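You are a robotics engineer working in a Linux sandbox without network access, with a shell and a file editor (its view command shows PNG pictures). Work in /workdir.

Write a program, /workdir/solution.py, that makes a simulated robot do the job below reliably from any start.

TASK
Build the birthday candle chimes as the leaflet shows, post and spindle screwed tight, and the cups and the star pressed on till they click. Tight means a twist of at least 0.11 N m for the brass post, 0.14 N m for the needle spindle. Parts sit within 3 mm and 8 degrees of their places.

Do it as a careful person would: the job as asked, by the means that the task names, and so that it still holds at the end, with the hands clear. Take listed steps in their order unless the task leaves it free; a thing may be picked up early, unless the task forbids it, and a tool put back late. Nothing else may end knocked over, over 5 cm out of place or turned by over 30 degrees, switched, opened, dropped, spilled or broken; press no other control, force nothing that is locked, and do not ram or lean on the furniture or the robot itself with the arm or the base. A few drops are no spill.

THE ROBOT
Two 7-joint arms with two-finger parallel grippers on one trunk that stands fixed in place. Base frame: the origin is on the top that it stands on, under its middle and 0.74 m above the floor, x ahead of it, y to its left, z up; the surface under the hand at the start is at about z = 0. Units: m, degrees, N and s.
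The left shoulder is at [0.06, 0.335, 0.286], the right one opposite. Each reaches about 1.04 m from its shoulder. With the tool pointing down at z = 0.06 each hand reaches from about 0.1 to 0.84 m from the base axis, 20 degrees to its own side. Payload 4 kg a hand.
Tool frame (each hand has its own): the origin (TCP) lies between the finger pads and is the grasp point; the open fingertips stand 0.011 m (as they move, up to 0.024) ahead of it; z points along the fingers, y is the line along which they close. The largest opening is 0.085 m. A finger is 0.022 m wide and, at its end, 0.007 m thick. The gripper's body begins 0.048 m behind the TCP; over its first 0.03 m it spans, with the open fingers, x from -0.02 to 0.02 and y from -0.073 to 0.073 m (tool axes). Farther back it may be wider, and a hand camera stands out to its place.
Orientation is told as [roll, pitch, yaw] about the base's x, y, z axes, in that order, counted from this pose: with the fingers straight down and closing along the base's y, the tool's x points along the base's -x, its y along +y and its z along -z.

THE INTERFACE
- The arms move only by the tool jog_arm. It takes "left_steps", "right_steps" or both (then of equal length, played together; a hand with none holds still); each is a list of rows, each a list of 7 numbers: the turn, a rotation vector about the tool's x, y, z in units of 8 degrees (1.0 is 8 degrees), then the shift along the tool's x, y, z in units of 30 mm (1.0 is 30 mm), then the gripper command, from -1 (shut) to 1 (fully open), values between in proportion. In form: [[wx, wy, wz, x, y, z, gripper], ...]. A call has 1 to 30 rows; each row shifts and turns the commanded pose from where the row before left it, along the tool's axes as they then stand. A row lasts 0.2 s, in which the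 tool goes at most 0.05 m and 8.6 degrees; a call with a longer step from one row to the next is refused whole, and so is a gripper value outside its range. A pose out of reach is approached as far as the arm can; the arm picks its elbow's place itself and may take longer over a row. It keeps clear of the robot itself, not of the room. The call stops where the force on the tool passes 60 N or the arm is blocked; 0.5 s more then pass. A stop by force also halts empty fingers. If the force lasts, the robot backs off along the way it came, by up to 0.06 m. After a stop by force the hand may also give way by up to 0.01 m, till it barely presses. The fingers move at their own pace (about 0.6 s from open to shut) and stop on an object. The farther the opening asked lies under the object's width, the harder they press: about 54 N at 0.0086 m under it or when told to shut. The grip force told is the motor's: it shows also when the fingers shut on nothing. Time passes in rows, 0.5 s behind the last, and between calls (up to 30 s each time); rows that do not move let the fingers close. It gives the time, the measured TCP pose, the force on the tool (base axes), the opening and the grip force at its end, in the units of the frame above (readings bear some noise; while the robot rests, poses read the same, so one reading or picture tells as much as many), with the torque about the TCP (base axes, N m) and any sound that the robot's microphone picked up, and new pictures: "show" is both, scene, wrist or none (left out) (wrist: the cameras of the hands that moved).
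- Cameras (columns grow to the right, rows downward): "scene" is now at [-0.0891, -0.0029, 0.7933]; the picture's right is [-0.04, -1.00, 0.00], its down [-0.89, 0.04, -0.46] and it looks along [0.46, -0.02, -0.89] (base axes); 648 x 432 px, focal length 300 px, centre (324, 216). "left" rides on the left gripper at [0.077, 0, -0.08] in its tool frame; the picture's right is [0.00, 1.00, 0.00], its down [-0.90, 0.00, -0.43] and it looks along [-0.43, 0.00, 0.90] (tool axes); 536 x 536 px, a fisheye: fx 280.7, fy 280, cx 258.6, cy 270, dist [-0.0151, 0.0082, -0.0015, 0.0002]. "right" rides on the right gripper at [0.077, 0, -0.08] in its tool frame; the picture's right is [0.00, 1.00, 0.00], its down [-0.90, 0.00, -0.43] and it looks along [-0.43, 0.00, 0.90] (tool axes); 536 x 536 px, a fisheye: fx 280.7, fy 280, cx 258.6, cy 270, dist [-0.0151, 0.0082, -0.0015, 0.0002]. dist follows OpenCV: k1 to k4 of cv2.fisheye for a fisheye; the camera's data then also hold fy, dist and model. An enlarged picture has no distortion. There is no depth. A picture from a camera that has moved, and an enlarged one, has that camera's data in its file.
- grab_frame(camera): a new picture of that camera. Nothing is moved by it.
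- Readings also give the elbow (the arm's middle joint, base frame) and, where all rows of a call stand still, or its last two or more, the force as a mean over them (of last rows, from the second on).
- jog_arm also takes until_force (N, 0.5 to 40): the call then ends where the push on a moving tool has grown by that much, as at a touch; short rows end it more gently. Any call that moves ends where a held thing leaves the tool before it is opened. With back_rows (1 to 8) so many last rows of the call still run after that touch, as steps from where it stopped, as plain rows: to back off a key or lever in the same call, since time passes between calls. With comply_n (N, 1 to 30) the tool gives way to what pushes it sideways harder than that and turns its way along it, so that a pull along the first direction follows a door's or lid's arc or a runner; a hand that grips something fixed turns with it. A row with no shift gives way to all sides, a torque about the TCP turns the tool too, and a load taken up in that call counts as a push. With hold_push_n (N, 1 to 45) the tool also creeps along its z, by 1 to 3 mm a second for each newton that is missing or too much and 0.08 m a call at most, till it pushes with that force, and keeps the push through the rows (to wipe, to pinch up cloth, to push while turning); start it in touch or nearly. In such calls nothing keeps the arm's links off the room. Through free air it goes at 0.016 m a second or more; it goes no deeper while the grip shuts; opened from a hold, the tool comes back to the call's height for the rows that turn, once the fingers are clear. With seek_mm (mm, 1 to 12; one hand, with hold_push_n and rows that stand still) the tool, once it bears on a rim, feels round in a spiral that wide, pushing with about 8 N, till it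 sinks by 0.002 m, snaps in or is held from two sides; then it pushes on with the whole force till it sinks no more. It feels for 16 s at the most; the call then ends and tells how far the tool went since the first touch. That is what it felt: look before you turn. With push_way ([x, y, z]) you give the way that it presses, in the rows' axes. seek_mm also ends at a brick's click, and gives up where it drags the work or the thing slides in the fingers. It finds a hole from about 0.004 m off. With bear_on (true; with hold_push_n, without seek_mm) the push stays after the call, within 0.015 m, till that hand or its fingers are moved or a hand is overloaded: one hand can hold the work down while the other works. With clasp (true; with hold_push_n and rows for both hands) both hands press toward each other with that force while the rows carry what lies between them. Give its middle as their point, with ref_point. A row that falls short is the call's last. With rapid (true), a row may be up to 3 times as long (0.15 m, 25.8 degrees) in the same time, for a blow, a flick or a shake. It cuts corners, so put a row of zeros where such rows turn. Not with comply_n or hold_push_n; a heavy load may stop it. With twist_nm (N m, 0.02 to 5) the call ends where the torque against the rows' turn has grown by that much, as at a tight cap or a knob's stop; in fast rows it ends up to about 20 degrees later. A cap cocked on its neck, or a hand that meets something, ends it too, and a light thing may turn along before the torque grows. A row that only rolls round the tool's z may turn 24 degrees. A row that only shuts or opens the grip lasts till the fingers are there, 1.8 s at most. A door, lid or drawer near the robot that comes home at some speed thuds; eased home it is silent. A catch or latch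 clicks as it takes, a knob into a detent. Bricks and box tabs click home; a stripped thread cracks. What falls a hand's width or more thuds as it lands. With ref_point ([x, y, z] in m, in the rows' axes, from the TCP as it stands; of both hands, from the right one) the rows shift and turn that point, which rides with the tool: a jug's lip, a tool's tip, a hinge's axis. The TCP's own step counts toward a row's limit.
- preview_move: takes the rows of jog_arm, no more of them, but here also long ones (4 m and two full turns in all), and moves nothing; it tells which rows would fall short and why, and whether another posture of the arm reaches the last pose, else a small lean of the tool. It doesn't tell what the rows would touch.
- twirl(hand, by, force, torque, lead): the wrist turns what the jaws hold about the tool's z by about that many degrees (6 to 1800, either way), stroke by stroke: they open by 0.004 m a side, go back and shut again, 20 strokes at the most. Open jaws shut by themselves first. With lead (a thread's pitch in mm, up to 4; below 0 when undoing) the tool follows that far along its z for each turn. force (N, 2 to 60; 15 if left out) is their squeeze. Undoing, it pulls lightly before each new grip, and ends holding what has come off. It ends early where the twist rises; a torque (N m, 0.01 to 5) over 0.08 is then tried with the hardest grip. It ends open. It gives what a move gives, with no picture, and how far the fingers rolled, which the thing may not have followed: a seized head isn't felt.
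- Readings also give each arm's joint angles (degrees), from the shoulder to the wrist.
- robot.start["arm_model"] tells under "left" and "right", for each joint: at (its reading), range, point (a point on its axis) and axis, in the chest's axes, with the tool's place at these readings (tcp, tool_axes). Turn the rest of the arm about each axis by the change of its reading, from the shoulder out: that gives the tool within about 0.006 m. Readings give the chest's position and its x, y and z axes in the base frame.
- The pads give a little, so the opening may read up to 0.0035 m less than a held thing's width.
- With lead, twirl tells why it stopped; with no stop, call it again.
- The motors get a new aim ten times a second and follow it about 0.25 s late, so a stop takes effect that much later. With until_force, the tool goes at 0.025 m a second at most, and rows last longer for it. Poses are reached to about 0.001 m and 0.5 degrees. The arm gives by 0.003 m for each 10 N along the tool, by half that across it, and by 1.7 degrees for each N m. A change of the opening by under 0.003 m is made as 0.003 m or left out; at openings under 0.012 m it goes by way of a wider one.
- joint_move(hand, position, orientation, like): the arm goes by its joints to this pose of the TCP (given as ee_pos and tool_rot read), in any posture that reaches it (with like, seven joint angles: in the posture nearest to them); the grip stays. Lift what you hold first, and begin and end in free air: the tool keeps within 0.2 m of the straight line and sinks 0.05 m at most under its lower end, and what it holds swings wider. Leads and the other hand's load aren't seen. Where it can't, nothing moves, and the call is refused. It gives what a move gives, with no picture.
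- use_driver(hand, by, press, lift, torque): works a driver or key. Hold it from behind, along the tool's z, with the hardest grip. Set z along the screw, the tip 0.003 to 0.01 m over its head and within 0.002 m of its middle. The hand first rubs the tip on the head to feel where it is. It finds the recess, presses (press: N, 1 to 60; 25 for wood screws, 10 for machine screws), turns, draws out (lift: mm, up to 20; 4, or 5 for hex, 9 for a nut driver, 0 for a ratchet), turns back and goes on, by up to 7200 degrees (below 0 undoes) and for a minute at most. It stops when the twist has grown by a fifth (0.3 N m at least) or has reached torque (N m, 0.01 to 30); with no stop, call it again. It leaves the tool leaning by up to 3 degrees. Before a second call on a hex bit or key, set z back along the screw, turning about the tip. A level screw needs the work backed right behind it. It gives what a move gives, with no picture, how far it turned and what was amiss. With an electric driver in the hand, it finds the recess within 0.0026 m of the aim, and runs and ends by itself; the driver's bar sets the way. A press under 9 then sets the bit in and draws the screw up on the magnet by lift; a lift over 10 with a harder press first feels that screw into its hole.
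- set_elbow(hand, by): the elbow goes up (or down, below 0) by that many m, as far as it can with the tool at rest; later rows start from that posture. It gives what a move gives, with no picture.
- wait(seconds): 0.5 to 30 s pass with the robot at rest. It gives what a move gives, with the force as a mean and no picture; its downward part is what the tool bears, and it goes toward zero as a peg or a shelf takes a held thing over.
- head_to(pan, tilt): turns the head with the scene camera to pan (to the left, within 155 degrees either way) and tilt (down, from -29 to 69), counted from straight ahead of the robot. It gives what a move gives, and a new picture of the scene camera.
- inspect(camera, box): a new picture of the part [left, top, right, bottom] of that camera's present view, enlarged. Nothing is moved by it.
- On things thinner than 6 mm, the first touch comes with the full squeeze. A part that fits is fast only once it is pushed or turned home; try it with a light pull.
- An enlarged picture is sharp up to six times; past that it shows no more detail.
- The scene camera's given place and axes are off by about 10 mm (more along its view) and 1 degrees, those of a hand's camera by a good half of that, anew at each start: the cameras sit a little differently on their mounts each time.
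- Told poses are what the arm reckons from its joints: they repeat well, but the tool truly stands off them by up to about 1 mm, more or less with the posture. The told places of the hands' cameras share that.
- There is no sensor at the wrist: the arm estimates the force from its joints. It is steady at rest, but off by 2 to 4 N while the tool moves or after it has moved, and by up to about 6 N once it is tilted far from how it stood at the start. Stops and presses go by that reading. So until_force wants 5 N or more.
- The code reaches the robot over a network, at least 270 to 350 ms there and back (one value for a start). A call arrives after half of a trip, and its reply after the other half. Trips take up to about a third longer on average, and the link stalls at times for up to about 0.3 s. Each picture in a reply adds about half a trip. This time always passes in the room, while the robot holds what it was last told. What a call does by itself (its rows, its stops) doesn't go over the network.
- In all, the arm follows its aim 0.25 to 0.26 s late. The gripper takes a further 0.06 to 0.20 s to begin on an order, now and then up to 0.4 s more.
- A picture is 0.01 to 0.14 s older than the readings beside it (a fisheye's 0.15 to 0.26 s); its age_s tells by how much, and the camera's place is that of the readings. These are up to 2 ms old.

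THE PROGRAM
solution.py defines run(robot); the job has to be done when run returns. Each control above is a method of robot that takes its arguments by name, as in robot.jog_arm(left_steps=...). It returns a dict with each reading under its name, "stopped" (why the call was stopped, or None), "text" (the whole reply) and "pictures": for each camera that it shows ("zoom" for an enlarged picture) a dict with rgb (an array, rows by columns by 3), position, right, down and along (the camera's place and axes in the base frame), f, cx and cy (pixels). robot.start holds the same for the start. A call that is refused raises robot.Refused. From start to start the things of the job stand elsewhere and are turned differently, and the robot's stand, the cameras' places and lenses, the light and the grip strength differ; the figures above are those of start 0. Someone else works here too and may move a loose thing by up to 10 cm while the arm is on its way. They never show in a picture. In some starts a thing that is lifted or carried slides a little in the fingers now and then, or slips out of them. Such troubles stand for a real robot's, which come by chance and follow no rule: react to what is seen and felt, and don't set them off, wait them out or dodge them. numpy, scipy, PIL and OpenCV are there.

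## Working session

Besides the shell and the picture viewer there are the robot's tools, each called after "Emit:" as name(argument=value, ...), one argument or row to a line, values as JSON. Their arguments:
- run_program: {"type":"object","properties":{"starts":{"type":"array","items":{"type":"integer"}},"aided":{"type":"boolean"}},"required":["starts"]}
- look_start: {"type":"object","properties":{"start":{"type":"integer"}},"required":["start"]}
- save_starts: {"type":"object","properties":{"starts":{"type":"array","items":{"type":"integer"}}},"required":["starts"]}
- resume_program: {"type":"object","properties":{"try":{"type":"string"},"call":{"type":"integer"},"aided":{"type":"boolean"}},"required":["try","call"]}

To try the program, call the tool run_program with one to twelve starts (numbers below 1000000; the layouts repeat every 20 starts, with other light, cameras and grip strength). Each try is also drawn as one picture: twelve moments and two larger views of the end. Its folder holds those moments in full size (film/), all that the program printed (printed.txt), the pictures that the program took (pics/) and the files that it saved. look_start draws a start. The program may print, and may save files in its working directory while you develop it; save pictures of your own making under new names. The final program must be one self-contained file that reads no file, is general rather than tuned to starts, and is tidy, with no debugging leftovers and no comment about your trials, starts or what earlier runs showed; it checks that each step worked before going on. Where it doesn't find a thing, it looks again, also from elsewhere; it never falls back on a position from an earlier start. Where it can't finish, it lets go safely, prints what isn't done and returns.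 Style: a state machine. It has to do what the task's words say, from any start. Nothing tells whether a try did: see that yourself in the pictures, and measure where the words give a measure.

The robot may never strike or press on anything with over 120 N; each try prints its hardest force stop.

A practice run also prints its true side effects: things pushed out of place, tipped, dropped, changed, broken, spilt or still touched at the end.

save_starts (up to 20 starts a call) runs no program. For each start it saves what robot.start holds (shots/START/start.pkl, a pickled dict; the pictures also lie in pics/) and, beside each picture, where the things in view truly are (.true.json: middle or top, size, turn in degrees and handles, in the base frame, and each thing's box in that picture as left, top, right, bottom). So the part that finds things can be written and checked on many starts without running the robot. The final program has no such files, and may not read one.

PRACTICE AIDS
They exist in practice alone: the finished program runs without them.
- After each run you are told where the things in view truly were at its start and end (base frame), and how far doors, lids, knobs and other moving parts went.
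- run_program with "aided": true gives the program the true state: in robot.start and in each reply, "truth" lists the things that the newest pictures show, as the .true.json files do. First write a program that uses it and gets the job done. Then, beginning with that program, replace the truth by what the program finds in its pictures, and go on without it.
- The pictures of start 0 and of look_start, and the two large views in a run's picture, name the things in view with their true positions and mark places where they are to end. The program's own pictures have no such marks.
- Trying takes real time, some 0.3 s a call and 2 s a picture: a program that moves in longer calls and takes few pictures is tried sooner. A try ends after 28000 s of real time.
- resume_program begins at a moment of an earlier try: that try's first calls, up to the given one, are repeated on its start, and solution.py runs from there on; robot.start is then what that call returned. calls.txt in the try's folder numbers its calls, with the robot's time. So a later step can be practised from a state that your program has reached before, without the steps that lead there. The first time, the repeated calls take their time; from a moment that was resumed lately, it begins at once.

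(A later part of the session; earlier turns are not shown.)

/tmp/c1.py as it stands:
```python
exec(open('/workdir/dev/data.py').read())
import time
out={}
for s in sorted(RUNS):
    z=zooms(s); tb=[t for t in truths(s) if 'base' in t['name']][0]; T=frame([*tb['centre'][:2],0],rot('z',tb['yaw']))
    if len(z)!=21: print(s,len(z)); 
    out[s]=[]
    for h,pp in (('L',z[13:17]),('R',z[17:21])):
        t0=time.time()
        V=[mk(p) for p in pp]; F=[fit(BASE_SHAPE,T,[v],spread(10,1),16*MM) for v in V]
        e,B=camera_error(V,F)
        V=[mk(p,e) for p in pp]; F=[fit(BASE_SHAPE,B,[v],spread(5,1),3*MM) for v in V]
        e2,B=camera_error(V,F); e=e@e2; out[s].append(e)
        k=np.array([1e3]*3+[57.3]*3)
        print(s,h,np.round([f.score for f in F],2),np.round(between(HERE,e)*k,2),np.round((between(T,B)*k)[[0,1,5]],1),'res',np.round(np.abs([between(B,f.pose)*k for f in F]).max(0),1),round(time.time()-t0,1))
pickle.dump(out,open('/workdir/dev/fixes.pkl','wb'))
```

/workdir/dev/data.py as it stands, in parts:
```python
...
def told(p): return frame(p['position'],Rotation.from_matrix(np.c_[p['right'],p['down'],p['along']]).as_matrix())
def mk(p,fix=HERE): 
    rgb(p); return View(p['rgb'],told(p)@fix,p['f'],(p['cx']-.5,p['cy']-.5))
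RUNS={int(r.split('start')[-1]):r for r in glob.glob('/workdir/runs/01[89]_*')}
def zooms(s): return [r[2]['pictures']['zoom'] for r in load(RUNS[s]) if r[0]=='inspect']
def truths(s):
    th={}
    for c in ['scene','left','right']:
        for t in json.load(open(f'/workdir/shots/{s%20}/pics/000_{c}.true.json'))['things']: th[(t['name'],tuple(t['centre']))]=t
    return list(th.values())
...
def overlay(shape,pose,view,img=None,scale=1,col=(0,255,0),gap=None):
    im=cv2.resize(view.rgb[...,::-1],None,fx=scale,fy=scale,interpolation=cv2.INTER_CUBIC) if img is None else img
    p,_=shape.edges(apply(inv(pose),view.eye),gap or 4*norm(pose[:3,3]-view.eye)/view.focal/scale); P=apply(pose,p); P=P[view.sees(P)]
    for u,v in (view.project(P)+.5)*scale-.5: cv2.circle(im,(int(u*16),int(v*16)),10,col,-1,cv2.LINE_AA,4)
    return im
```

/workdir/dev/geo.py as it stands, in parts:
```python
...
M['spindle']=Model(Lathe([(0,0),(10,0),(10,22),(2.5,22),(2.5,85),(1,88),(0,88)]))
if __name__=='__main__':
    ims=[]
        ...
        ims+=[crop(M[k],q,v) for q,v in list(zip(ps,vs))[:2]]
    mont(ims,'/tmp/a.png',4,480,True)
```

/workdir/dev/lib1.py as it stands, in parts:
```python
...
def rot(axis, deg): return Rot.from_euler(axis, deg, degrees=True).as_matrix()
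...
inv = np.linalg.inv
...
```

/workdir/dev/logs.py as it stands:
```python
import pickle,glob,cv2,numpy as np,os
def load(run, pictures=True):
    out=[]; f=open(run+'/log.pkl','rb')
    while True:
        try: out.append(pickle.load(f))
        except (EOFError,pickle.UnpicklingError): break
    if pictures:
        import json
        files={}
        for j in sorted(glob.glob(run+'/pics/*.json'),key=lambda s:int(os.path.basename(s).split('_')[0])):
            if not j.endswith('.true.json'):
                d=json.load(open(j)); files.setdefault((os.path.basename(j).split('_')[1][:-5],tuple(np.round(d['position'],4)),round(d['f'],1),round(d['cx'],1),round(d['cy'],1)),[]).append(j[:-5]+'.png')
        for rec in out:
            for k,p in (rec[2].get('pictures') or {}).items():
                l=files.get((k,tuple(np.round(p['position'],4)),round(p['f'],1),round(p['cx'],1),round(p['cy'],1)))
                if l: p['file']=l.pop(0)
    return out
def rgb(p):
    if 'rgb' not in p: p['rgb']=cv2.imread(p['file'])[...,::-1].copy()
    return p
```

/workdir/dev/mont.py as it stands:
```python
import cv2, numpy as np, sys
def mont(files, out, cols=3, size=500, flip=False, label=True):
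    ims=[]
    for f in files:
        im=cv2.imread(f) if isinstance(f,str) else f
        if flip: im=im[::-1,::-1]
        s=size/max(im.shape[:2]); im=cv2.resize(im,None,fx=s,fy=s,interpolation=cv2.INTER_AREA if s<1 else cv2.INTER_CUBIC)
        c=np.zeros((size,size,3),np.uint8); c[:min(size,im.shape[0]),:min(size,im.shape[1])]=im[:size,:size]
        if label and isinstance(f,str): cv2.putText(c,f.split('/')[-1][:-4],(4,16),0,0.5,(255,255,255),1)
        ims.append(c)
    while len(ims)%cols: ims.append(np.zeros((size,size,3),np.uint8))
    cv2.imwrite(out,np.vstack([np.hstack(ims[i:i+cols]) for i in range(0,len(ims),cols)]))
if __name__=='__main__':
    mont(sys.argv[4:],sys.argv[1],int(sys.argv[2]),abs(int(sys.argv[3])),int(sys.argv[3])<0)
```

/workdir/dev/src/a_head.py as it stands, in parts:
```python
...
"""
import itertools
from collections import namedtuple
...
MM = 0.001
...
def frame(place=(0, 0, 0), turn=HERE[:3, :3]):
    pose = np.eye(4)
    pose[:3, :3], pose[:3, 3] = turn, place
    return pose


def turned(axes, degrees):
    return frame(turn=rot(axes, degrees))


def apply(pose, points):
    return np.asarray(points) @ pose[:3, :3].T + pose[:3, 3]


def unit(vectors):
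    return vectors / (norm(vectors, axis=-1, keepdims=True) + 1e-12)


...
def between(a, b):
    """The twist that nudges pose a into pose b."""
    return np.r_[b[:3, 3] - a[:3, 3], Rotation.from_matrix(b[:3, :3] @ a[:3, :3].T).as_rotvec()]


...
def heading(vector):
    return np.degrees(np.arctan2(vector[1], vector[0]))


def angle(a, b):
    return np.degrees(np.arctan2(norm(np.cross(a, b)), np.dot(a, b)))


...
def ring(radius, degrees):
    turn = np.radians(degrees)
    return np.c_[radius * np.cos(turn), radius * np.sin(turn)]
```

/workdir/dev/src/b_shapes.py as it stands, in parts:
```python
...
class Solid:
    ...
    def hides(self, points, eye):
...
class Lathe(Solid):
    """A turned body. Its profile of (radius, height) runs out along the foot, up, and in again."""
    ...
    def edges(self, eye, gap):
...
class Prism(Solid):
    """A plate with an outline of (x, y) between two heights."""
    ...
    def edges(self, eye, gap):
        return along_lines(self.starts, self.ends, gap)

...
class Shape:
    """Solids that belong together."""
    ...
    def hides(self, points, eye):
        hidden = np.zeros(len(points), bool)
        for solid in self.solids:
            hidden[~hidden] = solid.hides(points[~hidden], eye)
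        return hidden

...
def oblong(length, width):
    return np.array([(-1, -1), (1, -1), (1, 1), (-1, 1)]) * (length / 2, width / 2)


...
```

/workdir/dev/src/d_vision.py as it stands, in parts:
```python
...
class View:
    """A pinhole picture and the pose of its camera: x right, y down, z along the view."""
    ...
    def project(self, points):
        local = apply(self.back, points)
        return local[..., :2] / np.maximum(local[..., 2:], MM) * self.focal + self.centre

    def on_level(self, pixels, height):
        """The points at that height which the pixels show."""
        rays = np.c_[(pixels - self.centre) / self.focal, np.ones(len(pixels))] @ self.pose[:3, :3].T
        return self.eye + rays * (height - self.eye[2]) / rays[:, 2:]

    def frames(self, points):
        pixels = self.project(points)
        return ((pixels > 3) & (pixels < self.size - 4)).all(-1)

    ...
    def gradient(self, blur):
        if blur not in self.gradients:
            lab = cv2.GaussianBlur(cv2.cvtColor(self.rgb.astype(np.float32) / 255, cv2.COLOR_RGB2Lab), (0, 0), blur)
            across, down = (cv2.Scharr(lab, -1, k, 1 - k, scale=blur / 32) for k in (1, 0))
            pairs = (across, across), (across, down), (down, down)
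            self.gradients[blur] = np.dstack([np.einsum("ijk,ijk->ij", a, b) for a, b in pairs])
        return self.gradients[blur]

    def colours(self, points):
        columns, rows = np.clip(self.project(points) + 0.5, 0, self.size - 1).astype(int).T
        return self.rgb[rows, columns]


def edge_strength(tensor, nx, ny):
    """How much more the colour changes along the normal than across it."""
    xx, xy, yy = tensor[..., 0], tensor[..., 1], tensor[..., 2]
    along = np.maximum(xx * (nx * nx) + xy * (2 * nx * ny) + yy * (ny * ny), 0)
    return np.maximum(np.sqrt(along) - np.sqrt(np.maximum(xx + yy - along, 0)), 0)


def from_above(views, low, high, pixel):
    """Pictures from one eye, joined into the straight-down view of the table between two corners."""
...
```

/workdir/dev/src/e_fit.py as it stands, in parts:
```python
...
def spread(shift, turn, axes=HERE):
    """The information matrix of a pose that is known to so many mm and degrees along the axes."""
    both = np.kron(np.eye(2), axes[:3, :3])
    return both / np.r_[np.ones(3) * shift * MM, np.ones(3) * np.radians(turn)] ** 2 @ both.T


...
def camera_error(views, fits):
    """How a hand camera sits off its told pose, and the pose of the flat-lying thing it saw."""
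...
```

```bash
cd /workdir; cat > /tmp/c2.py <<'E'
exec(open('/workdir/dev/data.py').read())
DOWN=np.diag([-1.,1,-1])
CAM=frame([0.077,0,-0.0804], Rotation.from_matrix(np.array([[0,1,0],[-0.9026,0,-0.4305],[-0.4305,0,0.9026]]).T).as_matrix())
k=np.array([1e3]*3+[57.3]*3)
for s in (1,7,13):
    last={}
    for name,args,rep,*_ in load(RUNS[s],False):
        last.update({a:b for a,b in rep.items() if a!='pictures'})
        if name=='start':
            for h in ('left','right'):
                T=frame(last[h+'_ee_pos'],rot('xyz',last[h+'_tool_rot'])@DOWN); print('start',h,np.round(between(T@CAM,told(rep['pictures'][h]))*k,2))
        if name=='inspect' and args['camera']!='scene':
            h=args['camera']; T=frame(last[h+'_ee_pos'],rot('xyz',last[h+'_tool_rot'])@DOWN); C=told(rep['pictures']['zoom'])
            line=f"{s} {h} {np.round(T[:3,3],3)} {last[h+'_tool_rot']} world {np.round(between(T@CAM,C)*k,2)} tool {np.round(between(CAM,inv(T)@C)*k,2)}"
            if line!=last.get('line'): print(line)
            last['line']=line
print([ (n,a,{k:v for k,v in r.items() if k!='pictures'}) for n,a,r,*_ in load(RUNS[1],False) if n=='inspect'][0])
print([ (n,{k:v for k,v in r.items() if k not in ('pictures','truth')}) for n,a,r,*_ in load(RUNS[1],False) if n=='jog_arm'][0])
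E
python /tmp/c2.py
```

```text
start left [ 1.3   0.33  0.   -0.09  0.14 -0.07]
start right [-0.4   0.05  0.3  -0.12  0.07 -0.11]
1 left [0.282 0.42  0.332] [0.1, 0.0, -179.7] world [ 1.3   0.06 -0.5  -0.06  0.22 -0.26] tool [ 1.3  -0.05  0.5  -0.06 -0.22  0.26]
1 left [0.282 0.42  0.332] [0.1, 0.0, -179.7] world [ 1.6  -0.14 -0.6  -0.06  0.25 -0.33] tool [ 1.6   0.15  0.6  -0.06 -0.25  0.33]
1 left [0.282 0.42  0.332] [0.1, 0.0, -179.7] world [ 1.6  -0.14 -0.6  -0.07  0.26 -0.34] tool [ 1.6   0.15  0.6  -0.06 -0.26  0.34]
1 left [0.282 0.42  0.332] [0.1, 0.0, -179.7] world [ 1.6  -0.14 -0.6  -0.06  0.25 -0.33] tool [ 1.6   0.15  0.6  -0.06 -0.25  0.33]
1 right [0.283 0.001 0.33 ] [0.2, -0.1, 180.0] world [ 0.16 -0.18  0.24 -0.12  0.15  0.01] tool [ 0.16  0.18 -0.23 -0.12 -0.15 -0.01]
1 right [0.283 0.001 0.33 ] [0.2, -0.1, 180.0] world [ 0.26 -0.18  0.14 -0.11  0.17  0.05] tool [ 0.26  0.18 -0.13 -0.11 -0.17 -0.05]
1 right [0.283 0.001 0.33 ] [0.2, -0.1, 180.0] world [ 0.26 -0.18  0.14 -0.11  0.17  0.06] tool [ 0.26  0.18 -0.13 -0.11 -0.17 -0.06]
1 right [0.283 0.001 0.33 ] [0.2, -0.1, 180.0] world [ 0.26 -0.18  0.14 -0.11  0.17  0.07] tool [ 0.26  0.18 -0.13 -0.11 -0.17 -0.07]
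1 right [ 0.282 -0.43   0.331] [0.2, 0.1, -179.9] world [ 0.04  0.19 -0.43 -0.15  0.14 -0.05] tool [ 0.04 -0.19  0.43 -0.15 -0.14  0.05]
1 right [ 0.282 -0.43   0.331] [0.2, 0.1, -179.9] world [ 0.14  0.19 -0.53 -0.14  0.16 -0.05] tool [ 0.14 -0.19  0.53 -0.14 -0.16  0.05]
1 right [ 0.282 -0.43   0.331] [0.2, 0.1, -179.9] world [ 0.14  0.19 -0.63 -0.14  0.16 -0.05] tool [ 0.14 -0.19  0.63 -0.14 -0.16  0.05]
1 right [ 0.282 -0.43   0.331] [0.2, 0.1, -179.9] world [ 0.14  0.19 -0.53 -0.14  0.15 -0.06] tool [ 0.14 -0.19  0.53 -0.14 -0.15  0.06]
1 left [ 0.348 -0.173  0.196] [0.2, -15.3, 28.7] world [ 1.12  0.5   0.37 -0.3   0.18 -0.01] tool [-1.28 -0.1  -0.03  0.17  0.3  -0.04]
1 left [ 0.383 -0.123  0.199] [0.1, 8.0, 93.5] world [ 0.69  0.23 -0.23 -0.06  0.06 -0.08] tool [-0.22 -0.7   0.2  -0.08  0.05  0.07]
1 left [ 0.365 -0.143  0.141] [-0.2, 0.1, 153.5] world [ 1.04  0.15 -1.03 -0.16  0.17 -0.09] tool [ 0.86 -0.59  1.04 -0.22 -0.09  0.09]
1 left [ 0.417 -0.127  0.196] [-0.2, -15.0, -141.1] world [ 1.15  0.25 -0.23 -0.09  0.04 -0.17] tool [ 1.07  0.53 -0.05  0.   -0.08  0.18]
1 right [ 0.401 -0.191  0.196] [0.0, -14.9, 114.4] world [-0.58  0.09 -0.1  -0.05  0.06 -0.04] tool [-0.29  0.49  0.18 -0.06  0.02  0.06]
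1 right [ 0.354 -0.153  0.198] [-0.1, 8.1, 179.4] world [-0.2  -0.38  0.15 -0.1   0.06 -0.2 ] tool [-0.17  0.38 -0.18 -0.13 -0.06  0.18]
1 right [ 0.373 -0.172  0.14 ] [0.0, 0.1, -120.5] world [-0.11 -0.52  0.37 -0.07  0.04 -0.15] tool [-0.51  0.17 -0.37 -0.   -0.08  0.15]
1 right [ 0.36  -0.119  0.196] [0.1, -15.3, -55.6] world [-0.24  0.09 -0.13 -0.09  0.11 -0.18] tool [ 0.24 -0.14  0.07  0.18 -0.01  0.14]
start left [ 1.   -1.17  0.2  -0.08  0.03  0.07]
start right [-0.    0.67  0.1  -0.11 -0.02  0.01]
7 left [0.283 0.42  0.33 ] [0.2, 0.0, -179.9] world [ 0.4  -1.62 -0.1  -0.09 -0.04 -0.03] tool [ 0.4   1.62  0.11 -0.09  0.04  0.03]
7 left [0.283 0.42  0.33 ] [0.2, 0.0, -179.9] world [ 0.6  -1.72 -0.2  -0.09 -0.02 -0.09] tool [ 0.6   1.72  0.21 -0.09  0.02  0.09]
7 left [0.283 0.42  0.33 ] [0.2, 0.0, -179.9] world [ 0.6  -1.72 -0.2  -0.09 -0.01 -0.09] tool [ 0.6   1.72  0.21 -0.09  0.01  0.09]
7 left [0.283 0.42  0.33 ] [0.2, 0.0, -179.9] world [ 0.6  -1.72 -0.2  -0.09 -0.02 -0.09] tool [ 0.6   1.72  0.21 -0.09  0.02  0.09]
7 right [0.283 0.    0.331] [0.1, 0.0, 179.8] world [-0.1   0.73  0.2  -0.11 -0.09  0.14] tool [-0.1  -0.73 -0.2  -0.11  0.09 -0.14]
7 right [0.283 0.    0.331] [0.1, 0.0, 179.8] world [-0.    0.73  0.1  -0.11 -0.06  0.15] tool [-0.   -0.73 -0.1  -0.11  0.06 -0.15]
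7 right [0.283 0.    0.331] [0.1, 0.0, 179.8] world [-0.    0.73  0.1  -0.11 -0.07  0.15] tool [-0.   -0.73 -0.1  -0.11  0.07 -0.15]
7 right [0.283 0.    0.331] [0.1, 0.0, 179.8] world [-0.    0.73  0.1  -0.11 -0.07  0.16] tool [-0.   -0.73 -0.1  -0.11  0.07 -0.16]
7 right [ 0.284 -0.429  0.331] [0.0, -0.1, 179.9] world [-0.24  0.73  0.03 -0.14 -0.04  0.07] tool [-0.24 -0.73 -0.03 -0.14  0.04 -0.07]
7 right [ 0.284 -0.429  0.331] [0.0, -0.1, 179.9] world [-0.34  0.63  0.03 -0.13 -0.05  0.06] tool [-0.34 -0.63 -0.03 -0.13  0.05 -0.06]
7 right [ 0.284 -0.429  0.331] [0.0, -0.1, 179.9] world [-0.34  0.63  0.13 -0.14 -0.06  0.06] tool [-0.34 -0.63 -0.13 -0.14  0.06 -0.06]
7 right [ 0.284 -0.429  0.331] [0.0, -0.1, 179.9] world [-0.34  0.63  0.13 -0.14 -0.05  0.06] tool [-0.34 -0.63 -0.13 -0.14  0.05 -0.06]
7 left [ 0.276 -0.07   0.196] [0.2, -15.1, 28.2] world [ 1.44 -0.53 -0.06 -0.19 -0.01  0.09] tool [-0.97 -1.15  0.33  0.14  0.08 -0.13]
7 left [ 0.311 -0.02   0.198] [0.0, 8.1, 93.2] world [ 0.98 -1.5  -0.35 -0.06 -0.02 -0.02] tool [ 1.49 -0.89  0.56  0.02  0.06  0.03]
7 left [ 0.294 -0.041  0.14 ] [0.2, 0.3, 153.3] world [ 1.06 -1.04 -0.   -0.13 -0.01 -0.06] tool [ 1.42  0.45  0.01 -0.11  0.07  0.06]
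7 left [ 0.346 -0.024  0.196] [-0.1, -15.0, -141.4] world [ 0.82 -1.37 -0.03 -0.08 -0.   -0.08] tool [-0.2   1.59  0.08 -0.05 -0.05  0.09]
7 right [ 0.343 -0.081  0.196] [-0.1, -14.9, 133.2] world [-0.09  0.21  0.5  -0.1  -0.06  0.04] tool [-0.33 -0.08 -0.43 -0.03  0.11 -0.03]
7 right [ 0.286 -0.06   0.199] [0.1, 8.1, -162.0] world [-0.28  0.61  0.25 -0.08  0.02  0.  ] tool [-0.04 -0.67 -0.26 -0.07 -0.05 -0.01]
7 right [ 0.31  -0.072  0.14 ] [0.2, 0.1, -101.7] world [ 0.59  1.28  0.47 -0.15  0.16 -0.05] tool [ 1.37  0.32 -0.46  0.12 -0.17  0.05]
7 right [ 0.281 -0.025  0.197] [0.2, -14.8, -36.7] world [ 0.12  0.56  0.44 -0.17  0.03 -0.11] tool [ 0.12  0.52 -0.48  0.18 -0.07  0.07]
start left [-0.96 -0.16 -0.17 -0.07 -0.    0.09]
start right [ 0.64  0.17  0.33 -0.06 -0.05  0.03]
13 left [0.283 0.42  0.33 ] [0.0, 0.1, -179.9] world [-0.76  0.17 -0.63 -0.01  0.02  0.15] tool [-0.76 -0.17  0.63 -0.01 -0.02 -0.15]
13 left [0.283 0.42  0.33 ] [0.0, 0.1, -179.9] world [-0.66  0.17 -0.73 -0.    0.05  0.2 ] tool [-0.66 -0.17  0.73 -0.   -0.05 -0.2 ]
13 left [0.283 0.42  0.33 ] [0.0, 0.1, -179.9] world [-0.66  0.17 -0.73 -0.    0.05  0.21] tool [-0.66 -0.17  0.73 -0.   -0.05 -0.21]
13 left [0.283 0.42  0.33 ] [0.0, 0.1, -179.9] world [-0.66  0.27 -0.63 -0.01  0.04  0.21] tool [-0.66 -0.27  0.63 -0.01 -0.04 -0.21]
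13 right [0.282 0.    0.331] [0.0, 0.2, 179.8] world [ 0.58 -0.03 -0.47 -0.07  0.01  0.13] tool [ 0.58  0.03  0.47 -0.07 -0.01 -0.13]
13 right [0.282 0.    0.331] [0.0, 0.2, 179.8] world [ 0.58  0.07 -0.57 -0.09  0.02  0.16] tool [ 0.58 -0.07  0.57 -0.09 -0.02 -0.16]
13 right [0.282 0.    0.331] [0.0, 0.2, 179.8] world [ 0.58  0.07 -0.47 -0.08  0.02  0.16] tool [ 0.58 -0.07  0.47 -0.08 -0.02 -0.16]
13 right [ 0.283 -0.43   0.331] [0.1, 0.1, 179.9] world [-0.06 -0.11  0.27  0.02 -0.08  0.06] tool [-0.06  0.11 -0.27  0.02  0.08 -0.06]
13 right [ 0.283 -0.43   0.331] [0.1, 0.1, 179.9] world [-0.06 -0.11  0.27  0.03 -0.1   0.06] tool [-0.06  0.11 -0.27  0.03  0.1  -0.06]
13 right [ 0.283 -0.43   0.331] [0.1, 0.1, 179.9] world [-0.06 -0.11  0.27  0.03 -0.09  0.06] tool [-0.06  0.11 -0.27  0.03  0.09 -0.06]
13 left [0.229 0.026 0.196] [-0.2, -14.9, 30.9] world [-0.57 -0.01  0.   -0.14 -0.01  0.08] tool [ 0.48  0.28 -0.13  0.1   0.06 -0.11]
13 left [0.263 0.077 0.199] [0.2, 8.2, 95.7] world [-1.11 -0.3   0.04 -0.06 -0.13 -0.01] tool [ 0.19  1.13 -0.01  0.12  0.07  0.03]
13 left [0.246 0.056 0.14 ] [0.0, 0.1, 155.7] world [-1.05 -0.07  0.17 -0.03 -0.07 -0.  ] tool [-0.93  0.5  -0.17 -0.    0.08  0.  ]
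13 left [0.299 0.075 0.196] [0.2, -15.2, -139.3] world [-2.23 -0.11 -0.1   0.04 -0.09 -0.05] tool [-1.68 -1.37  0.55 -0.01  0.1   0.06]
13 right [0.302 0.024 0.197] [-0.2, -14.8, 146.9] world [ 0.28  0.01  0.34 -0.03 -0.05  0.06] tool [ 0.14 -0.16 -0.39 -0.01  0.06 -0.06]
13 right [0.24  0.031 0.199] [0.0, 8.2, -148.2] world [ 0.47 -0.42  0.34 -0.02 -0.08 -0.06] tool [ 0.23  0.6  -0.31 -0.06  0.06  0.05]
13 right [0.267 0.025 0.14 ] [-0.1, 0.1, -88.4] world [ 0.71 -0.33  0.47  0.02 -0.07 -0.1 ] tool [-0.35  0.7  -0.47 -0.07  0.02  0.1 ]
13 right [0.228 0.064 0.197] [-0.1, -15.2, -23.2] world [ 0.82  0.09  0.1  -0.03  0.01 -0.16] tool [-0.72  0.41  0.09  0.07 -0.01  0.15]
('inspect', {'camera': 'left', 'box': [241, 173, 397, 329]}, {'stopped': None, 'text': '3.02 times; it has an f, cx and cy of its own', '3.02 times; it has an f, cx and cy of its own': '', 'truth': [{'name': 'blue chime base', 'centre': [0.384, -0.153, 0.019], 'size': [0.17, 0.17, 0.038], 'yaw': -97.0, 'tilt': 0, 'foot_top_z': [0.0, 0.038]}, {'name': 'red chime candle', 'centre': [0.318, 0.194, 0.051], 'size': [0.013, 0.013, 0.09], 'yaw': -108.0, 'tilt': 0, 'foot_top_z': [0.006, 0.096]}, {'name': 'red chime candle', 'centre': [0.3, 0.137, 0.051], 'size': [0.013, 0.013, 0.09], 'yaw': -108.0, 'tilt': 0, 'foot_top_z': [0.006, 0.096]}, {'name': 'red chime candle', 'centre': [0.281, 0.08, 0.051], 'size': [0.013, 0.013, 0.09], 'yaw': -108.0, 'tilt': 0, 'foot_top_z': [0.006, 0.096]}, {'name': 'red chime candle', 'centre': [0.262, 0.023, 0.051], 'size': [0.013, 0.013, 0.09], 'yaw': -108.0, 'tilt': 0, 'foot_top_z': [0.006, 0.096]}, {'name': 'steel bell bracket', 'centre': [0.25, -0.353, 0.039], 'size': [0.104, 0.022, 0.034], 'yaw': -91.0, 'tilt': 0, 'foot_top_z': [0.022, 0.056]}, {'name': 'copper bell', 'centre':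 [0.25, -0.198, 0.01], 'size': [0.036, 0.036, 0.02], 'yaw': -64.0, 'tilt': 0, 'foot_top_z': [0.0, 0.02]}, {'name': 'copper bell', 'centre': [0.413, -0.422, 0.022], 'size': [0.036, 0.036, 0.02], 'yaw': 28.0, 'tilt': 0, 'foot_top_z': [0.012, 0.032]}, {'name': 'brass vane wheel', 'centre': [0.365, -0.531, 0.053], 'size': [0.128, 0.128, 0.094], 'yaw': -17.0, 'tilt': 7, 'foot_top_z': [-0.002, 0.107]}, {'name': 'brass candle cup', 'centre': [0.478, 0.099, 0.017], 'size': [0.036, 0.036, 0.033], 'yaw': -126.0, 'tilt': 0, 'foot_top_z': [0.0, 0.033]}, {'name': 'brass candle cup', 'centre': [0.14, 0.068, 0.015], 'size': [0.036, 0.036, 0.033], 'yaw': -120.0, 'tilt': 42, 'foot_top_z': [-0.011, 0.042]}, {'name': 'brass candle cup', 'centre': [0.235, -0.046, 0.017], 'size': [0.036, 0.036, 0.033], 'yaw': -103.0, 'tilt': 0, 'foot_top_z': [0.0, 0.033]}, {'name': 'brass candle cup', 'centre': [0.375, 0.229, 0.017], 'size': [0.036, 0.036, 0.033], 'yaw': 147.0, 'tilt': 0, 'foot_top_z': [0.0, 0.033]}, {'name': 'brass post', 'centre': [0.336, -0.31, 0.061], 'size': [0.022, 0.022, 0.097], 'yaw': -91.0, 'tilt': 0, 'foot_top_z': [0.012, 0.109]}, {'name': 'needle spindle', 'centre': [0.185, -0.224, 0.008], 'size': [0.022, 0.022, 0.088], 'yaw': -82.0, 'tilt': 97, 'foot_top_z': [-0.013, 0.028]}, {'name': 'yellow star', 'centre': [0.209, -0.277, 0.006], 'size': [0.038, 0.014, 0.048], 'yaw': -60.0, 'tilt': 97, 'foot_top_z': [-0.006, 0.017]}]})
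('jog_arm', {'stopped': None, 'text': "time: 6.1\nleft_ee_pos: [0.2825, 0.4201, 0.3319]\nleft_tool_rot: [0.1, 0.0, -179.7]\nleft_contact_force: [0.9, -1.7, -0.5]\nleft_ft_torque: [0.22, -0.07, 0.06]\nleft_width: 0.0851\nleft_finger_force: 0.0\nleft_joint angles: [-17.8, -9.5, 3.8, 110.4, 0.6, 79.1, 21.1]\nleft_elbow: [-0.007, 0.3139, 0.701]\nright_ee_pos: [0.4702, -0.2716, 0.3428]\nright_tool_rot: [0.2, 0.0, -0.1]\nright_contact_force: [0.0, 0.0, 0.1]\nright_ft_torque: [-0.01, -0.02, 0.0]\nright_width: 0.0851\nright_finger_force: 0.0\nright_joint angles: [-38.2, 34.8, -82.8, 81.9, 34.4, 92.4, 138.6]\nright_elbow: [0.2379, -0.484, 0.635]\nleft joints allow a turn about the tool's z of: [160.0, -200.0]\nchest position: [-0.0001, 0.0001, 0.2858]\nchest axes: [[1.0, 0.0, 0.0], [0.0, 1.0, 0.0], [0.0, 0.0, 1.0]]\nhead pan, tilt: [-17.1, 57.6]", 'time': 6.1, 'left_ee_pos': [0.2825, 0.4201, 0.3319], 'left_tool_rot': [0.1, 0.0, -179.7], 'left_contact_force': [0.9, -1.7, -0.5], 'left_ft_torque': [0.22, -0.07, 0.06], 'left_width': 0.0851, 'left_finger_force': 0.0, 'left_joint angles': [-17.8, -9.5, 3.8, 110.4, 0.6, 79.1, 21.1], 'left_elbow': [-0.007, 0.3139, 0.701], 'right_ee_pos': [0.4702, -0.2716, 0.3428], 'right_tool_rot': [0.2, 0.0, -0.1], 'right_contact_force': [0.0, 0.0, 0.1], 'right_ft_torque': [-0.01, -0.02, 0.0], 'right_width': 0.0851, 'right_finger_force': 0.0, 'right_joint angles': [-38.2, 34.8, -82.8, 81.9, 34.4, 92.4, 138.6], 'right_elbow': [0.2379, -0.484, 0.635], "left joints allow a turn about the tool's z of": [160.0, -200.0], 'chest position': [-0.0001, 0.0001, 0.2858], 'chest axes': [[1.0, 0.0, 0.0], [0.0, 1.0, 0.0], [0.0, 0.0, 1.0]], 'head pan, tilt': [-17.1, 57.6]})
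```

```bash
cd /workdir; cat > /tmp/c3.py <<'E'
exec(open('/workdir/dev/data.py').read())
DOWN=np.diag([-1.,1,-1])
CAM=frame([0.077,0,-0.0804], Rotation.from_matrix(np.array([[0,1,0],[-0.9026,0,-0.4305],[-0.4305,0,0.9026]]).T).as_matrix())
k=np.array([1e3]*3+[57.3]*3)
res={0:[],1:[]}; err={0:[],1:[]}
for s in sorted(RUNS):
    last={}; z=[]
    for name,args,rep,*_ in load(RUNS[s]):
        last.update({a:b for a,b in rep.items() if a!='pictures'})
        if name=='inspect':
            h=args['camera']; p=rep['pictures']['zoom']
            if h!='scene': p['tool']=frame(last[h+'_ee_pos'],rot('xyz',last[h+'_tool_rot'])@DOWN)
            z.append(p)
    tb=[t for t in truths(s) if 'base' in t['name']][0]; T=frame([*tb['centre'][:2],0],rot('z',tb['yaw']))
    for h,pp in (('L',z[13:17]),('R',z[17:21])):
      for m in (0,1):
        def V_(e): return [View(rgb(p)['rgb'],(p['tool']@CAM if m else told(p))@e,p['f'],(p['cx']-.5,p['cy']-.5)) for p in pp]
        V=V_(HERE); F=[fit(BASE_SHAPE,T,[v],spread(10,1),16*MM) for v in V]
        e,B=camera_error(V,F)
        V=V_(e); F=[fit(BASE_SHAPE,B,[v],spread(5,1),3*MM) for v in V]
        e2,B=camera_error(V,F)
        res[m]+=[between(B,f.pose)*k for f in F]; err[m].append(between(T,B)*k)
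for m in (0,1): print(m,np.sqrt(np.mean(np.square(res[m]),0)),np.sqrt(np.mean(np.square(err[m]),0)), np.mean(np.array(res[m]).reshape(-1,4,6),0)[:,2])
E
python /tmp/c3.py
```

```text
0 [0.242 0.19  0.28  0.086 0.085 0.108] [0.899 0.889 0.    0.    0.    0.303] [-0.088 -0.218  0.219 -0.114]
1 [0.23  0.211 0.26  0.08  0.08  0.128] [0.458 0.523 0.    0.    0.    0.308] [-0.171 -0.164  0.151 -0.011]
```

```bash
cd /workdir; cat > dev/src/c_parts.py <<'E'


# The parts

Grip = namedtuple("Grip", "low high width squeeze turns", defaults=[range(0, 360, 15)])
Grip.__doc__ = "The stretch of a part's axis that the pads close on, its width there and the opening to ask, in mm."


@dataclass(eq=False)
class Kind:
    name: str
    shape: Shape
    colour: str
    rests: tuple = ((0, 0),)  # roll and pitch of the ways it may lie, the usual ones first
    usual: int = 1
    period: float = 0  # the turn about z after which it looks the same; 0 for a turned part
    levels: tuple = (0, 12, 22)  # heights that it may lie on
    grip: Grip = None


HOLES = [at(*place) for place in ring(60, [45, 135, 225, 315])]
PINS = [at(44, 0), at(-44, 0)]
VANE = [(7, -2.1), (58.3, -17.2), (64.4, 0), (58.3, 17.2), (7, 2.1)]
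STRIKER = [(0, 0), (1.3, 0.3), (2.2, 1.3), (2.5, 2.5), (2.2, 3.7), (1.3, 4.7), (0, 5)]

BASE = Kind("base", Shape(
    Lathe([(0, 0), (85, 0), (85, 20.5), (84.6, 21.6), (83.5, 22), (0, 22)]),
    Lathe([(0, 22), (14, 22), (14, 26), (3, 26), (3, 37), (2, 38), (0, 38)]),
    *(Lathe([(0, 21.9), (6, 22), (0, 22.1)], hole) for hole in HOLES)),
    "blue", period=90, levels=(0,))
POST = Kind("post", Shape(
    Lathe([(0, 0), (11, 0), (11, 18), (6.5, 18), (6.5, 67), (11, 67), (11, 80), (3, 80), (3, 96), (2, 97), (0, 97)])),
    "brass", ((0, 0), (0, 90)), grip=Grip(67, 80, 22, 19))
CUP = Kind("cup", Shape(
    Lathe([(0, 0), (3.7, 0), (5, 1.3), (5, 12), (18, 12), (18, 13.5), (10, 13.5), (10, 33), (8.3, 33), (7, 31.7),
           (7, 14), (0, 14)])),
    "brass", ((0, 0), (0, 41), (0, 112), (0, 180)), 2, grip=Grip(14, 33, 20, 17))
CANDLE = Kind("candle", Shape(
    Lathe([(0, 0), (6.5, 0), (6.5, 74), (1.2, 82.7), (0, 83)])),
    "red", ((0, 0), (0, 90)), levels=(0, 6, 12, 22), grip=Grip(48, 74, 13, 10))
BRACKET = Kind("bracket", Shape(
    Prism(oblong(104, 14), 0, 4.4),
    Lathe([(0, 1), (3.4, 1), (3.4, 0), (11, 0), (11, 8), (3.4, 8), (3.4, 1.1), (0, 1.1)]),
    *(Lathe([(0, 4.4), (6, 4.4), (6, 8), (2, 8), (2, 33.5), (0, 33.5)], pin) for pin in PINS)),
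    "steel", ((0, 0), (110, 0)), period=180, grip=Grip(0, 8, 22, 19, (0, 180)))
SPINDLE = Kind("spindle", Shape(
    Lathe([(0, 0), (11.2, 0), (11.2, 20), (2.5, 20), (2.5, 84), (0.5, 88), (0, 88)])),
    "any", ((0, 97), (0, 106), (0, 0)), 2, grip=Grip(0, 20, 22.4, 18))
BELL = Kind("bell", Shape(
    Lathe([(0, 0), (18, 0), (18, 8), (16.6, 12.6), (14, 16.5), (9, 19), (3.7, 20), (2.4, 19), (2.4, 5), (0, 5)])),
    "copper", ((0, 0), (0, 24), (0, 165)), 2, grip=Grip(0, 8, 36, 33))
WHEEL = Kind("wheel", Shape(
    Lathe([(0, 52), (8, 52), (8, 86.5), (2.5, 86.5), (2.5, 94), (0, 94)]),
    *(Prism(VANE, -0.3, 0.3, at(0, 0, 61.5) @ turned("xz", [25, turn])) for turn in range(0, 360, 45)),
    *(Lathe(STRIKER, at(*place)) for place in ring(63, [45, 135, 225, 315]))),
    "brass", ((0, 0), (0, 125)), period=90, levels=(0, 12, 18, 22), grip=Grip(70, 86, 16, 13))
STAR = Kind("star", Shape(
    Prism(ring(np.tile([20, 9], 5), range(90, 450, 36)) + (0, 27.8), -2.8, 2.8, turned("x", 90)),
    Lathe([(0, 9), (2.6, 9), (2.6, 0), (7, 0), (7, 14), (4, 20), (0, 20)])),
    "brass", ((97, 0),), period=180, grip=Grip(10.5, 12.7, 23.6, 19, (90, 270)))
E
cat > dev/src/f_search.py <<'E'


DIRECTIONS = 8


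def edge_maps(view):
    """For each direction, how clear an edge lies at or beside each pixel, from 0 to 1."""
    maps = []
    for nx, ny in ring(1, np.arange(DIRECTIONS) * 180 / DIRECTIONS):
        strength = edge_strength(view.gradient(1.0), np.float32(nx), np.float32(ny))
        step = np.array([round(ny), round(nx)])
        crest = (strength >= np.roll(strength, step, (0, 1))) & (strength >= np.roll(strength, -step, (0, 1)))
        clear = crest * strength ** 2 / (strength ** 2 + 1)
        maps.append(np.maximum(cv2.dilate(clear, np.ones((3, 3))), 0.5 * cv2.dilate(clear, np.ones((5, 5)))))
    return np.array(maps)


def resting(kind, turn, level=0):
    """The pose of a part so turned, with its middle over the origin and its lowest point at the level."""
    middle = turn @ kind.shape.middle
    return frame([-middle[0], -middle[1], level - (kind.shape.points @ turn[2]).min()], turn)


def ways_to_lie(kind, rests, pixel):
    for rest in rests:
        period = 360 if any(rest) else kind.period
        sway = kind.shape.radius * (1 if kind.period else np.sin(np.radians(rest[1])))
        for yaw in np.linspace(0, period, int(np.radians(period) * sway / (3.5 * pixel)) + 1, endpoint=False):
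            yield resting(kind, rot("xyz", [*rest, yaw]), 0.01)


@functools.cache
def template(shape, way):
    """A few of the edge points that are seen from afar along this way."""
    eye = shape.middle + 0.35 * unit(np.array(way))
    points, ways = shape.edges(eye, shape.radius / 20)
    across = norm(np.cross(ways, unit(np.array(way))), axis=1)
    chosen = np.searchsorted(np.cumsum(across), (np.arange(80) + 0.5) / 80 * across.sum())
    return points[chosen], ways[chosen]


def search(kind, rests, overhead, count):
    """The likeliest poses of a kind in a straight-down view, the best first."""
    margin, pixel = 200, overhead.eye[2] / overhead.focal
    maps = np.pad(np.uint8(255 * overhead.maps), ((0, 0), (margin, margin), (margin, margin)))
    scores = np.zeros(overhead.size[::-1] + margin, np.uint16)
    choice = np.zeros_like(scores)
    poses = list(ways_to_lie(kind, rests, pixel))
    heights = []
    for index, pose in enumerate(poses):
        depth = apply(pose, kind.shape.points)[:, 2]
        heights.append(np.median(depth))
        tile = int(np.clip(1.5 * (overhead.eye[2] - heights[-1]) / depth.std(), 16, 96))
        windows = np.lib.stride_tricks.sliding_window_view(maps, (tile, tile), (1, 2))
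        for corner in itertools.product(*(range(0, size, tile) for size in overhead.size)):
            place = frame(overhead.on_level(np.array([corner]) + tile // 2, heights[-1])[0] * [1, 1, 0]) @ pose
            way = (overhead.eye - apply(place, kind.shape.middle)) @ pose[:3, :3]
            points, ways = template(kind.shape, tuple(np.round(unit(way) * 7)))
            pixels, ahead = overhead.project(apply(place, [points, points + MM * ways]))
            direction = np.round(heading((ahead - pixels).T) / 180 * DIRECTIONS + DIRECTIONS / 2).astype(int) % DIRECTIONS
            columns, rows = np.clip(pixels + 0.5 + margin - tile // 2, 0, np.array(windows.shape[2:0:-1]) - 1).astype(int).T
            score = windows[direction, rows, columns].sum(0, dtype=np.uint16)
            patch = np.s_[corner[1]:corner[1] + tile, corner[0]:corner[0] + tile]
            choice[patch][score > scores[patch]] = index
            scores[patch] = np.maximum(scores[patch], score)
    found = []
    for _ in range(count):
        row, column = np.unravel_index(scores.argmax(), scores.shape)
        index = choice[row, column]
        found.append((scores[row, column] / 255 / 80, frame(overhead.on_level(np.array([[column, row]]), heights[index])[0] * [1, 1, 0]) @ poses[index]))
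        cv2.circle(scores, (column, row), int(0.012 / pixel), 0, -1)
    return found
E
sed -i 's/^import itertools/import functools\nimport itertools/' dev/src/a_head.py
cat >> dev/data.py <<'E'
DOWN=np.diag([-1.,1,-1])
CAM=frame([0.077,0,-0.0804], Rotation.from_matrix(np.array([[0,1,0],[-0.9026,0,-0.4305],[-0.4305,0,0.9026]]).T).as_matrix())
FIXES=pickle.load(open('/workdir/dev/fixes.pkl','rb'))
def stations(s):
    z=zooms(s); return [[mk(p,FIXES[s][k>0]) for p in z[4*k:4*k+4]] for k in range(3)]
NAMES=dict(base='base',post='post',cup='cup',candle='chime candle',bracket='bracket',spindle='spindle',bell='copper bell',wheel='wheel',star='star')
def true_of(s,kind): return [t for t in truths(s) if NAMES[kind.name] in t['name']]
E
cat > /tmp/s1.py <<'E'
exec(open('/workdir/dev/data.py').read())
import time
for s in map(int,sys.argv[1:]):
    S=stations(s); O=[from_above(v,np.array([0.06,y-0.27]),np.array([0.57,y+0.27]),0.001) for v,y in zip(S,(0.42,0,-0.43))]
    for o in O: o.maps=edge_maps(o)
    for kind in (BASE,POST,CUP,CANDLE,BRACKET,SPINDLE,BELL,WHEEL,STAR):
        t0=time.time(); F=sorted([f for o in O for f in search(kind,kind.rests[:kind.usual],o,8)],key=lambda f:-f[0])
        tr=true_of(s,kind); line=''
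        for sc,p in F[:12]:
            d=[norm(apply(p,kind.shape.middle)[:2]-t['centre'][:2]) for t in tr]
            line+=f" {sc:.2f}"+(f"*{np.argmin(d)}" if min(d)<0.012 else '')
        print(s,kind.name,round(time.time()-t0,1),line)
E
python /tmp/s1.py 2 7
```

```text
2 base 9.8  0.67*0 0.43*0 0.43 0.41 0.40 0.40 0.38 0.38 0.38 0.38 0.38 0.38
2 post 1.9  0.90*0 0.70 0.70 0.68 0.68 0.65 0.64 0.63 0.61 0.60 0.59 0.59
2 cup 4.6  0.93*3 0.92*2 0.91*1 0.87*0 0.83 0.80 0.79 0.78 0.76 0.76 0.75 0.74
2 candle 1.2  0.96*3 0.93*2 0.87*1 0.85*0 0.81 0.81 0.79 0.79 0.76 0.76 0.75 0.74
2 bracket 8.7  0.86*0 0.69 0.66 0.63 0.62 0.61 0.60 0.60 0.60 0.59 0.59 0.59
2 spindle 20.5  0.82*0 0.80 0.79 0.77 0.76 0.75 0.74 0.74 0.74 0.73 0.72 0.71
2 bell 2.4  0.95*0 0.89 0.88 0.87 0.87 0.87*1 0.85 0.82 0.80 0.79 0.72 0.71
2 wheel 37.6  0.87*0 0.42*0 0.41 0.39*0 0.39*0 0.39 0.39 0.38 0.37 0.37 0.37 0.37
2 star 4.3  0.89*0 0.80 0.77 0.74 0.71 0.71 0.69 0.69 0.69 0.68 0.67 0.67
7 base 10.6  0.67*0 0.47 0.45 0.42 0.42 0.41 0.38 0.38 0.38 0.37 0.34*0 0.33*0
7 post 1.6  0.68*0 0.63 0.55 0.54 0.53 0.52 0.52 0.52 0.52 0.50 0.49 0.49
7 cup 4.2  0.90*3 0.89*0 0.89*2 0.88*1 0.72 0.72 0.65 0.65*2 0.65 0.63 0.63 0.63
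7 candle 1.1  0.92*1 0.85*3 0.84*0 0.80*2 0.72 0.64 0.63 0.63 0.63 0.63 0.62 0.61
7 bracket 7.4  0.87*0 0.65*0 0.60 0.58 0.57 0.56 0.55 0.55 0.54 0.53 0.53 0.52
7 spindle 18.5  0.88*0 0.71 0.70 0.69 0.68 0.67 0.67 0.66 0.66 0.65 0.65 0.65
7 bell 1.8  0.94*0 0.94*1 0.91 0.86 0.85 0.85 0.63 0.63 0.62 0.60 0.60 0.59
7 wheel 31.0  0.81*0 0.42 0.40 0.38 0.38 0.38 0.37 0.37 0.36*0 0.36*0 0.35 0.35
7 star 4.9  0.85*0 0.66 0.66 0.62 0.61 0.60 0.60 0.59 0.58 0.58 0.58 0.57
```

```bash
cd /workdir; cat > /tmp/s2.py <<'E'
exec(open('/workdir/dev/data.py').read())
import time
from multiprocessing import Pool
KINDS=(BASE,POST,CUP,CANDLE,BRACKET,SPINDLE,BELL,WHEEL,STAR)
def work(s):
    S=stations(s); out=[]; V=sum(S,[])
    for kind in KINDS:
        for t in true_of(s,kind):
            c=np.array(t['centre']); k=int(np.argmin([abs(c[1]-y) for y in (0.42,0,-0.43)])); r=kind.shape.radius+0.04
            o=from_above(S[k],c[:2]-r,c[:2]+r,0.001 if r<0.09 else 0.002); o.maps=edge_maps(o)
            best=None
            for rest in kind.rests[:kind.usual]:
              for sc,p in search(kind,[rest],o,3):
                m=apply(p,kind.shape.middle); eye=S[k][0].eye; q=m+(eye-m)*(c[2]-m[2])/(eye[2]-m[2])
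                if norm(q-c)>0.012: continue
                p=frame(q-m)@p
                f=fit(kind.shape,p,[v for v in V if v.frames(apply(p,kind.shape.points)).any()],spread([4,4,1],[10,10,6]),3*MM)
                if best is None or f.score>best.score: best=f
            if best is None: print(s,kind.name,'MISSING'); continue
            p=best.pose; cols=[]
            for v in S[k]:
                P=kind.shape.points; P=P[~kind.shape.hides(P,apply(inv(p),v.eye))]; P=apply(p,P); P=P[v.frames(P)]
                if len(P): cols.append((v.colours(P),np.median(v.rgb.reshape(-1,3)[::37],0)))
            out.append((kind.name,p,best.score,t,cols))
    return s,out
if __name__=='__main__':
    with Pool(2) as pool: R=dict(pool.map(work,sorted(RUNS)))
    pickle.dump(R,open('/workdir/dev/true_poses.pkl','wb'))
    for kind in KINDS:
        rows=[(s,*o) for s in R for o in R[s] if o[0]==kind.name]
        e=np.array([[*(apply(p,kind.shape.middle)-t['centre'])*1e3,angle(p[:3,2],Z)-t['tilt'],sc] for s,n,p,sc,t,c in rows])
        print(kind.name,len(rows),'mean',e.mean(0),'sd',e.std(0),'max',np.abs(e).max(0)[:4],'min score',e[:,4].min().round(2))
E
time OMP_NUM_THREADS=1 python /tmp/s2.py
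```

```text
base 18 mean [-0.08   0.104  0.66   0.361  0.856] sd [0.768 0.774 0.887 0.267 0.075] max [1.82  1.877 1.85  1.012] min score 0.67
post 18 mean [ 0.361 -0.129  0.535  0.223  0.767] sd [0.627 0.746 0.762 0.088 0.09 ] max [2.095 2.158 2.229 0.404] min score 0.53
cup 72 mean [ 0.04  -0.172  0.5    0.678  0.737] sd [1.192 1.185 0.755 0.889 0.088] max [2.949 4.086 2.479 4.81 ] min score 0.48
candle 72 mean [ 0.215 -0.752 -0.178  1.304  0.737] sd [1.189 2.075 0.429 0.855 0.148] max [2.919 6.19  1.858 4.095] min score 0.4
bracket 18 mean [-0.282 -0.506  0.192  2.194  0.589] sd [0.86  1.446 0.77  1.485 0.104] max [2.31  3.942 1.743 5.607] min score 0.39
spindle 18 mean [-0.718 -0.161 -1.204  2.025  0.645] sd [1.702 2.353 2.177 4.338 0.108] max [3.859 4.673 5.009 9.8  ] min score 0.46
bell 36 mean [-0.336 -0.071 -0.162  2.846  0.834] sd [0.963 0.917 0.604 5.02  0.093] max [ 2.448  2.52   1.471 31.496] min score 0.63
wheel 18 mean [ 0.472  0.01  -0.364 -0.027  0.819] sd [0.991 0.85  0.533 0.323 0.079] max [2.119 1.538 1.597 1.25 ] min score 0.64
star 18 mean [-0.22   0.199  0.193 -1.002  0.674] sd [0.867 0.929 1.251 7.2   0.157] max [ 2.055  1.76   3.411 20.029] min score 0.28
real	1m9.961s
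user	2m11.479s
sys	0m1.019s
```

```bash
cd /workdir; python - <<'E'
import re
s=open('/workdir/dev/data.py').read()
s=s[:s.index("FIXES=")]+'''import os
FIXES=pickle.load(open('/workdir/dev/fixes.pkl','rb'))
def zooms(s):
    last={}; z=[]
    for name,args,rep,*_ in load(RUNS[s]):
        last.update({a:b for a,b in rep.items() if a!='pictures'})
        if name=='inspect':
            h=args['camera']; p=rep['pictures']['zoom']
            if h!='scene': p['tool']=frame(last[h+'_ee_pos'],rot('xyz',last[h+'_tool_rot'])@DOWN)
            z.append(p)
    return z
def mk(p,fix=HERE): return View(rgb(p)['rgb'],p['tool']@CAM@fix,p['f'],(p['cx']-.5,p['cy']-.5))
'''+s[s.index("def stations"):]
open('/workdir/dev/data.py','w').write(s)
E
python /tmp/c1.py > /dev/null; sed -i 's/\[v for v in V if v.frames/[v for v in S[k] if v.frames/' /tmp/s2.py; OMP_NUM_THREADS=1 python /tmp/s2.py
cat > /tmp/s3.py <<'E'
exec(open('/workdir/dev/data.py').read())
R=pickle.load(open('/workdir/dev/true_poses.pkl','rb'))
K={k.name:k for k in (BASE,POST,CUP,CANDLE,BRACKET,SPINDLE,BELL,WHEEL,STAR)}
ims=[]
for name in ('star','spindle','bracket','bell','cup','candle'):
    rows=sorted([(o[2],s,o[1],o[3]) for s in R for o in R[s] if o[0]==name],key=lambda r:r[0])
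    for sc,s,p,t in rows[:3]+[rows[len(rows)//2]]:
        c=apply(p,K[name].shape.middle); k=int(np.argmin([abs(c[1]-y) for y in (0.42,0,-0.43)])); V=stations(s)[k]
        v=min(V,key=lambda v:norm(v.project(c)-268)); r=int(K[name].shape.radius*v.focal/norm(c-v.eye)*1.15); u,w=v.project(c).astype(int)
        im=overlay(K[name].shape,p,v,scale=3,gap=0.0015); im=cv2.copyMakeBorder(im,600,600,600,600,0)[600+3*(w-r):600+3*(w+r),600+3*(u-r):600+3*(u+r)]
        im=cv2.resize(im,(260,260)); cv2.putText(im,f'{s} {sc:.2f} t{angle(p[:3,2],Z):.0f}/{t["tilt"]}',(3,14),0,.5,(255,255,255)); ims.append(im)
mont(ims,'/tmp/a.png',6,260)
E
python /tmp/s3.py
```

```text
base 18 mean [-0.014  0.135 -0.219  0.352  0.892] sd [0.559 0.997 0.073 0.234 0.059] max [1.054 1.873 0.367 1.015] min score 0.82
post 18 mean [ 0.109 -0.362 -0.052  0.228  0.853] sd [0.696 0.894 0.138 0.107 0.024] max [1.767 2.185 0.356 0.489] min score 0.81
cup 72 mean [ 0.016 -0.094  0.131  0.648  0.784] sd [0.959 1.015 0.177 1.297 0.067] max [2.456 3.181 0.851 6.707] min score 0.52
candle 72 mean [ 0.094 -0.602 -0.097  1.243  0.874] sd [0.944 2.193 0.11  0.907 0.056] max [2.824 5.303 0.426 5.324] min score 0.76
bracket 18 mean [-0.186 -0.256 -0.277  3.551  0.611] sd [1.022 1.827 0.305 2.625 0.115] max [2.462 5.561 0.923 8.951] min score 0.42
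spindle 18 mean [-0.293 -0.322  0.033  2.402  0.697] sd [1.545 2.938 2.618 5.311 0.088] max [ 3.688  5.715  5.153 11.763] min score 0.58
bell 36 mean [-0.212  0.071 -0.545  1.828  0.906] sd [0.866 1.125 0.213 6.137 0.045] max [ 2.196  3.084  1.418 29.879] min score 0.73
wheel 18 mean [ 0.74   0.114 -0.402  0.048  0.842] sd [0.835 0.581 0.17  0.137 0.069] max [2.256 1.292 0.738 0.265] min score 0.77
star 18 mean [-0.042  0.226  0.369 -1.351  0.712] sd [0.931 0.783 1.569 7.239 0.137] max [ 2.138  2.002  4.315 20.01 ] min score 0.39Traceback (most recent call last):
  File "/tmp/c1.py", line 10, in <module>
    V=[mk(p) for p in pp]; F=[fit(BASE_SHAPE,T,[v],spread(10,1),16*MM) for v in V]
                                  ^^^^^^^^^^
NameError: name 'BASE_SHAPE' is not defined
```

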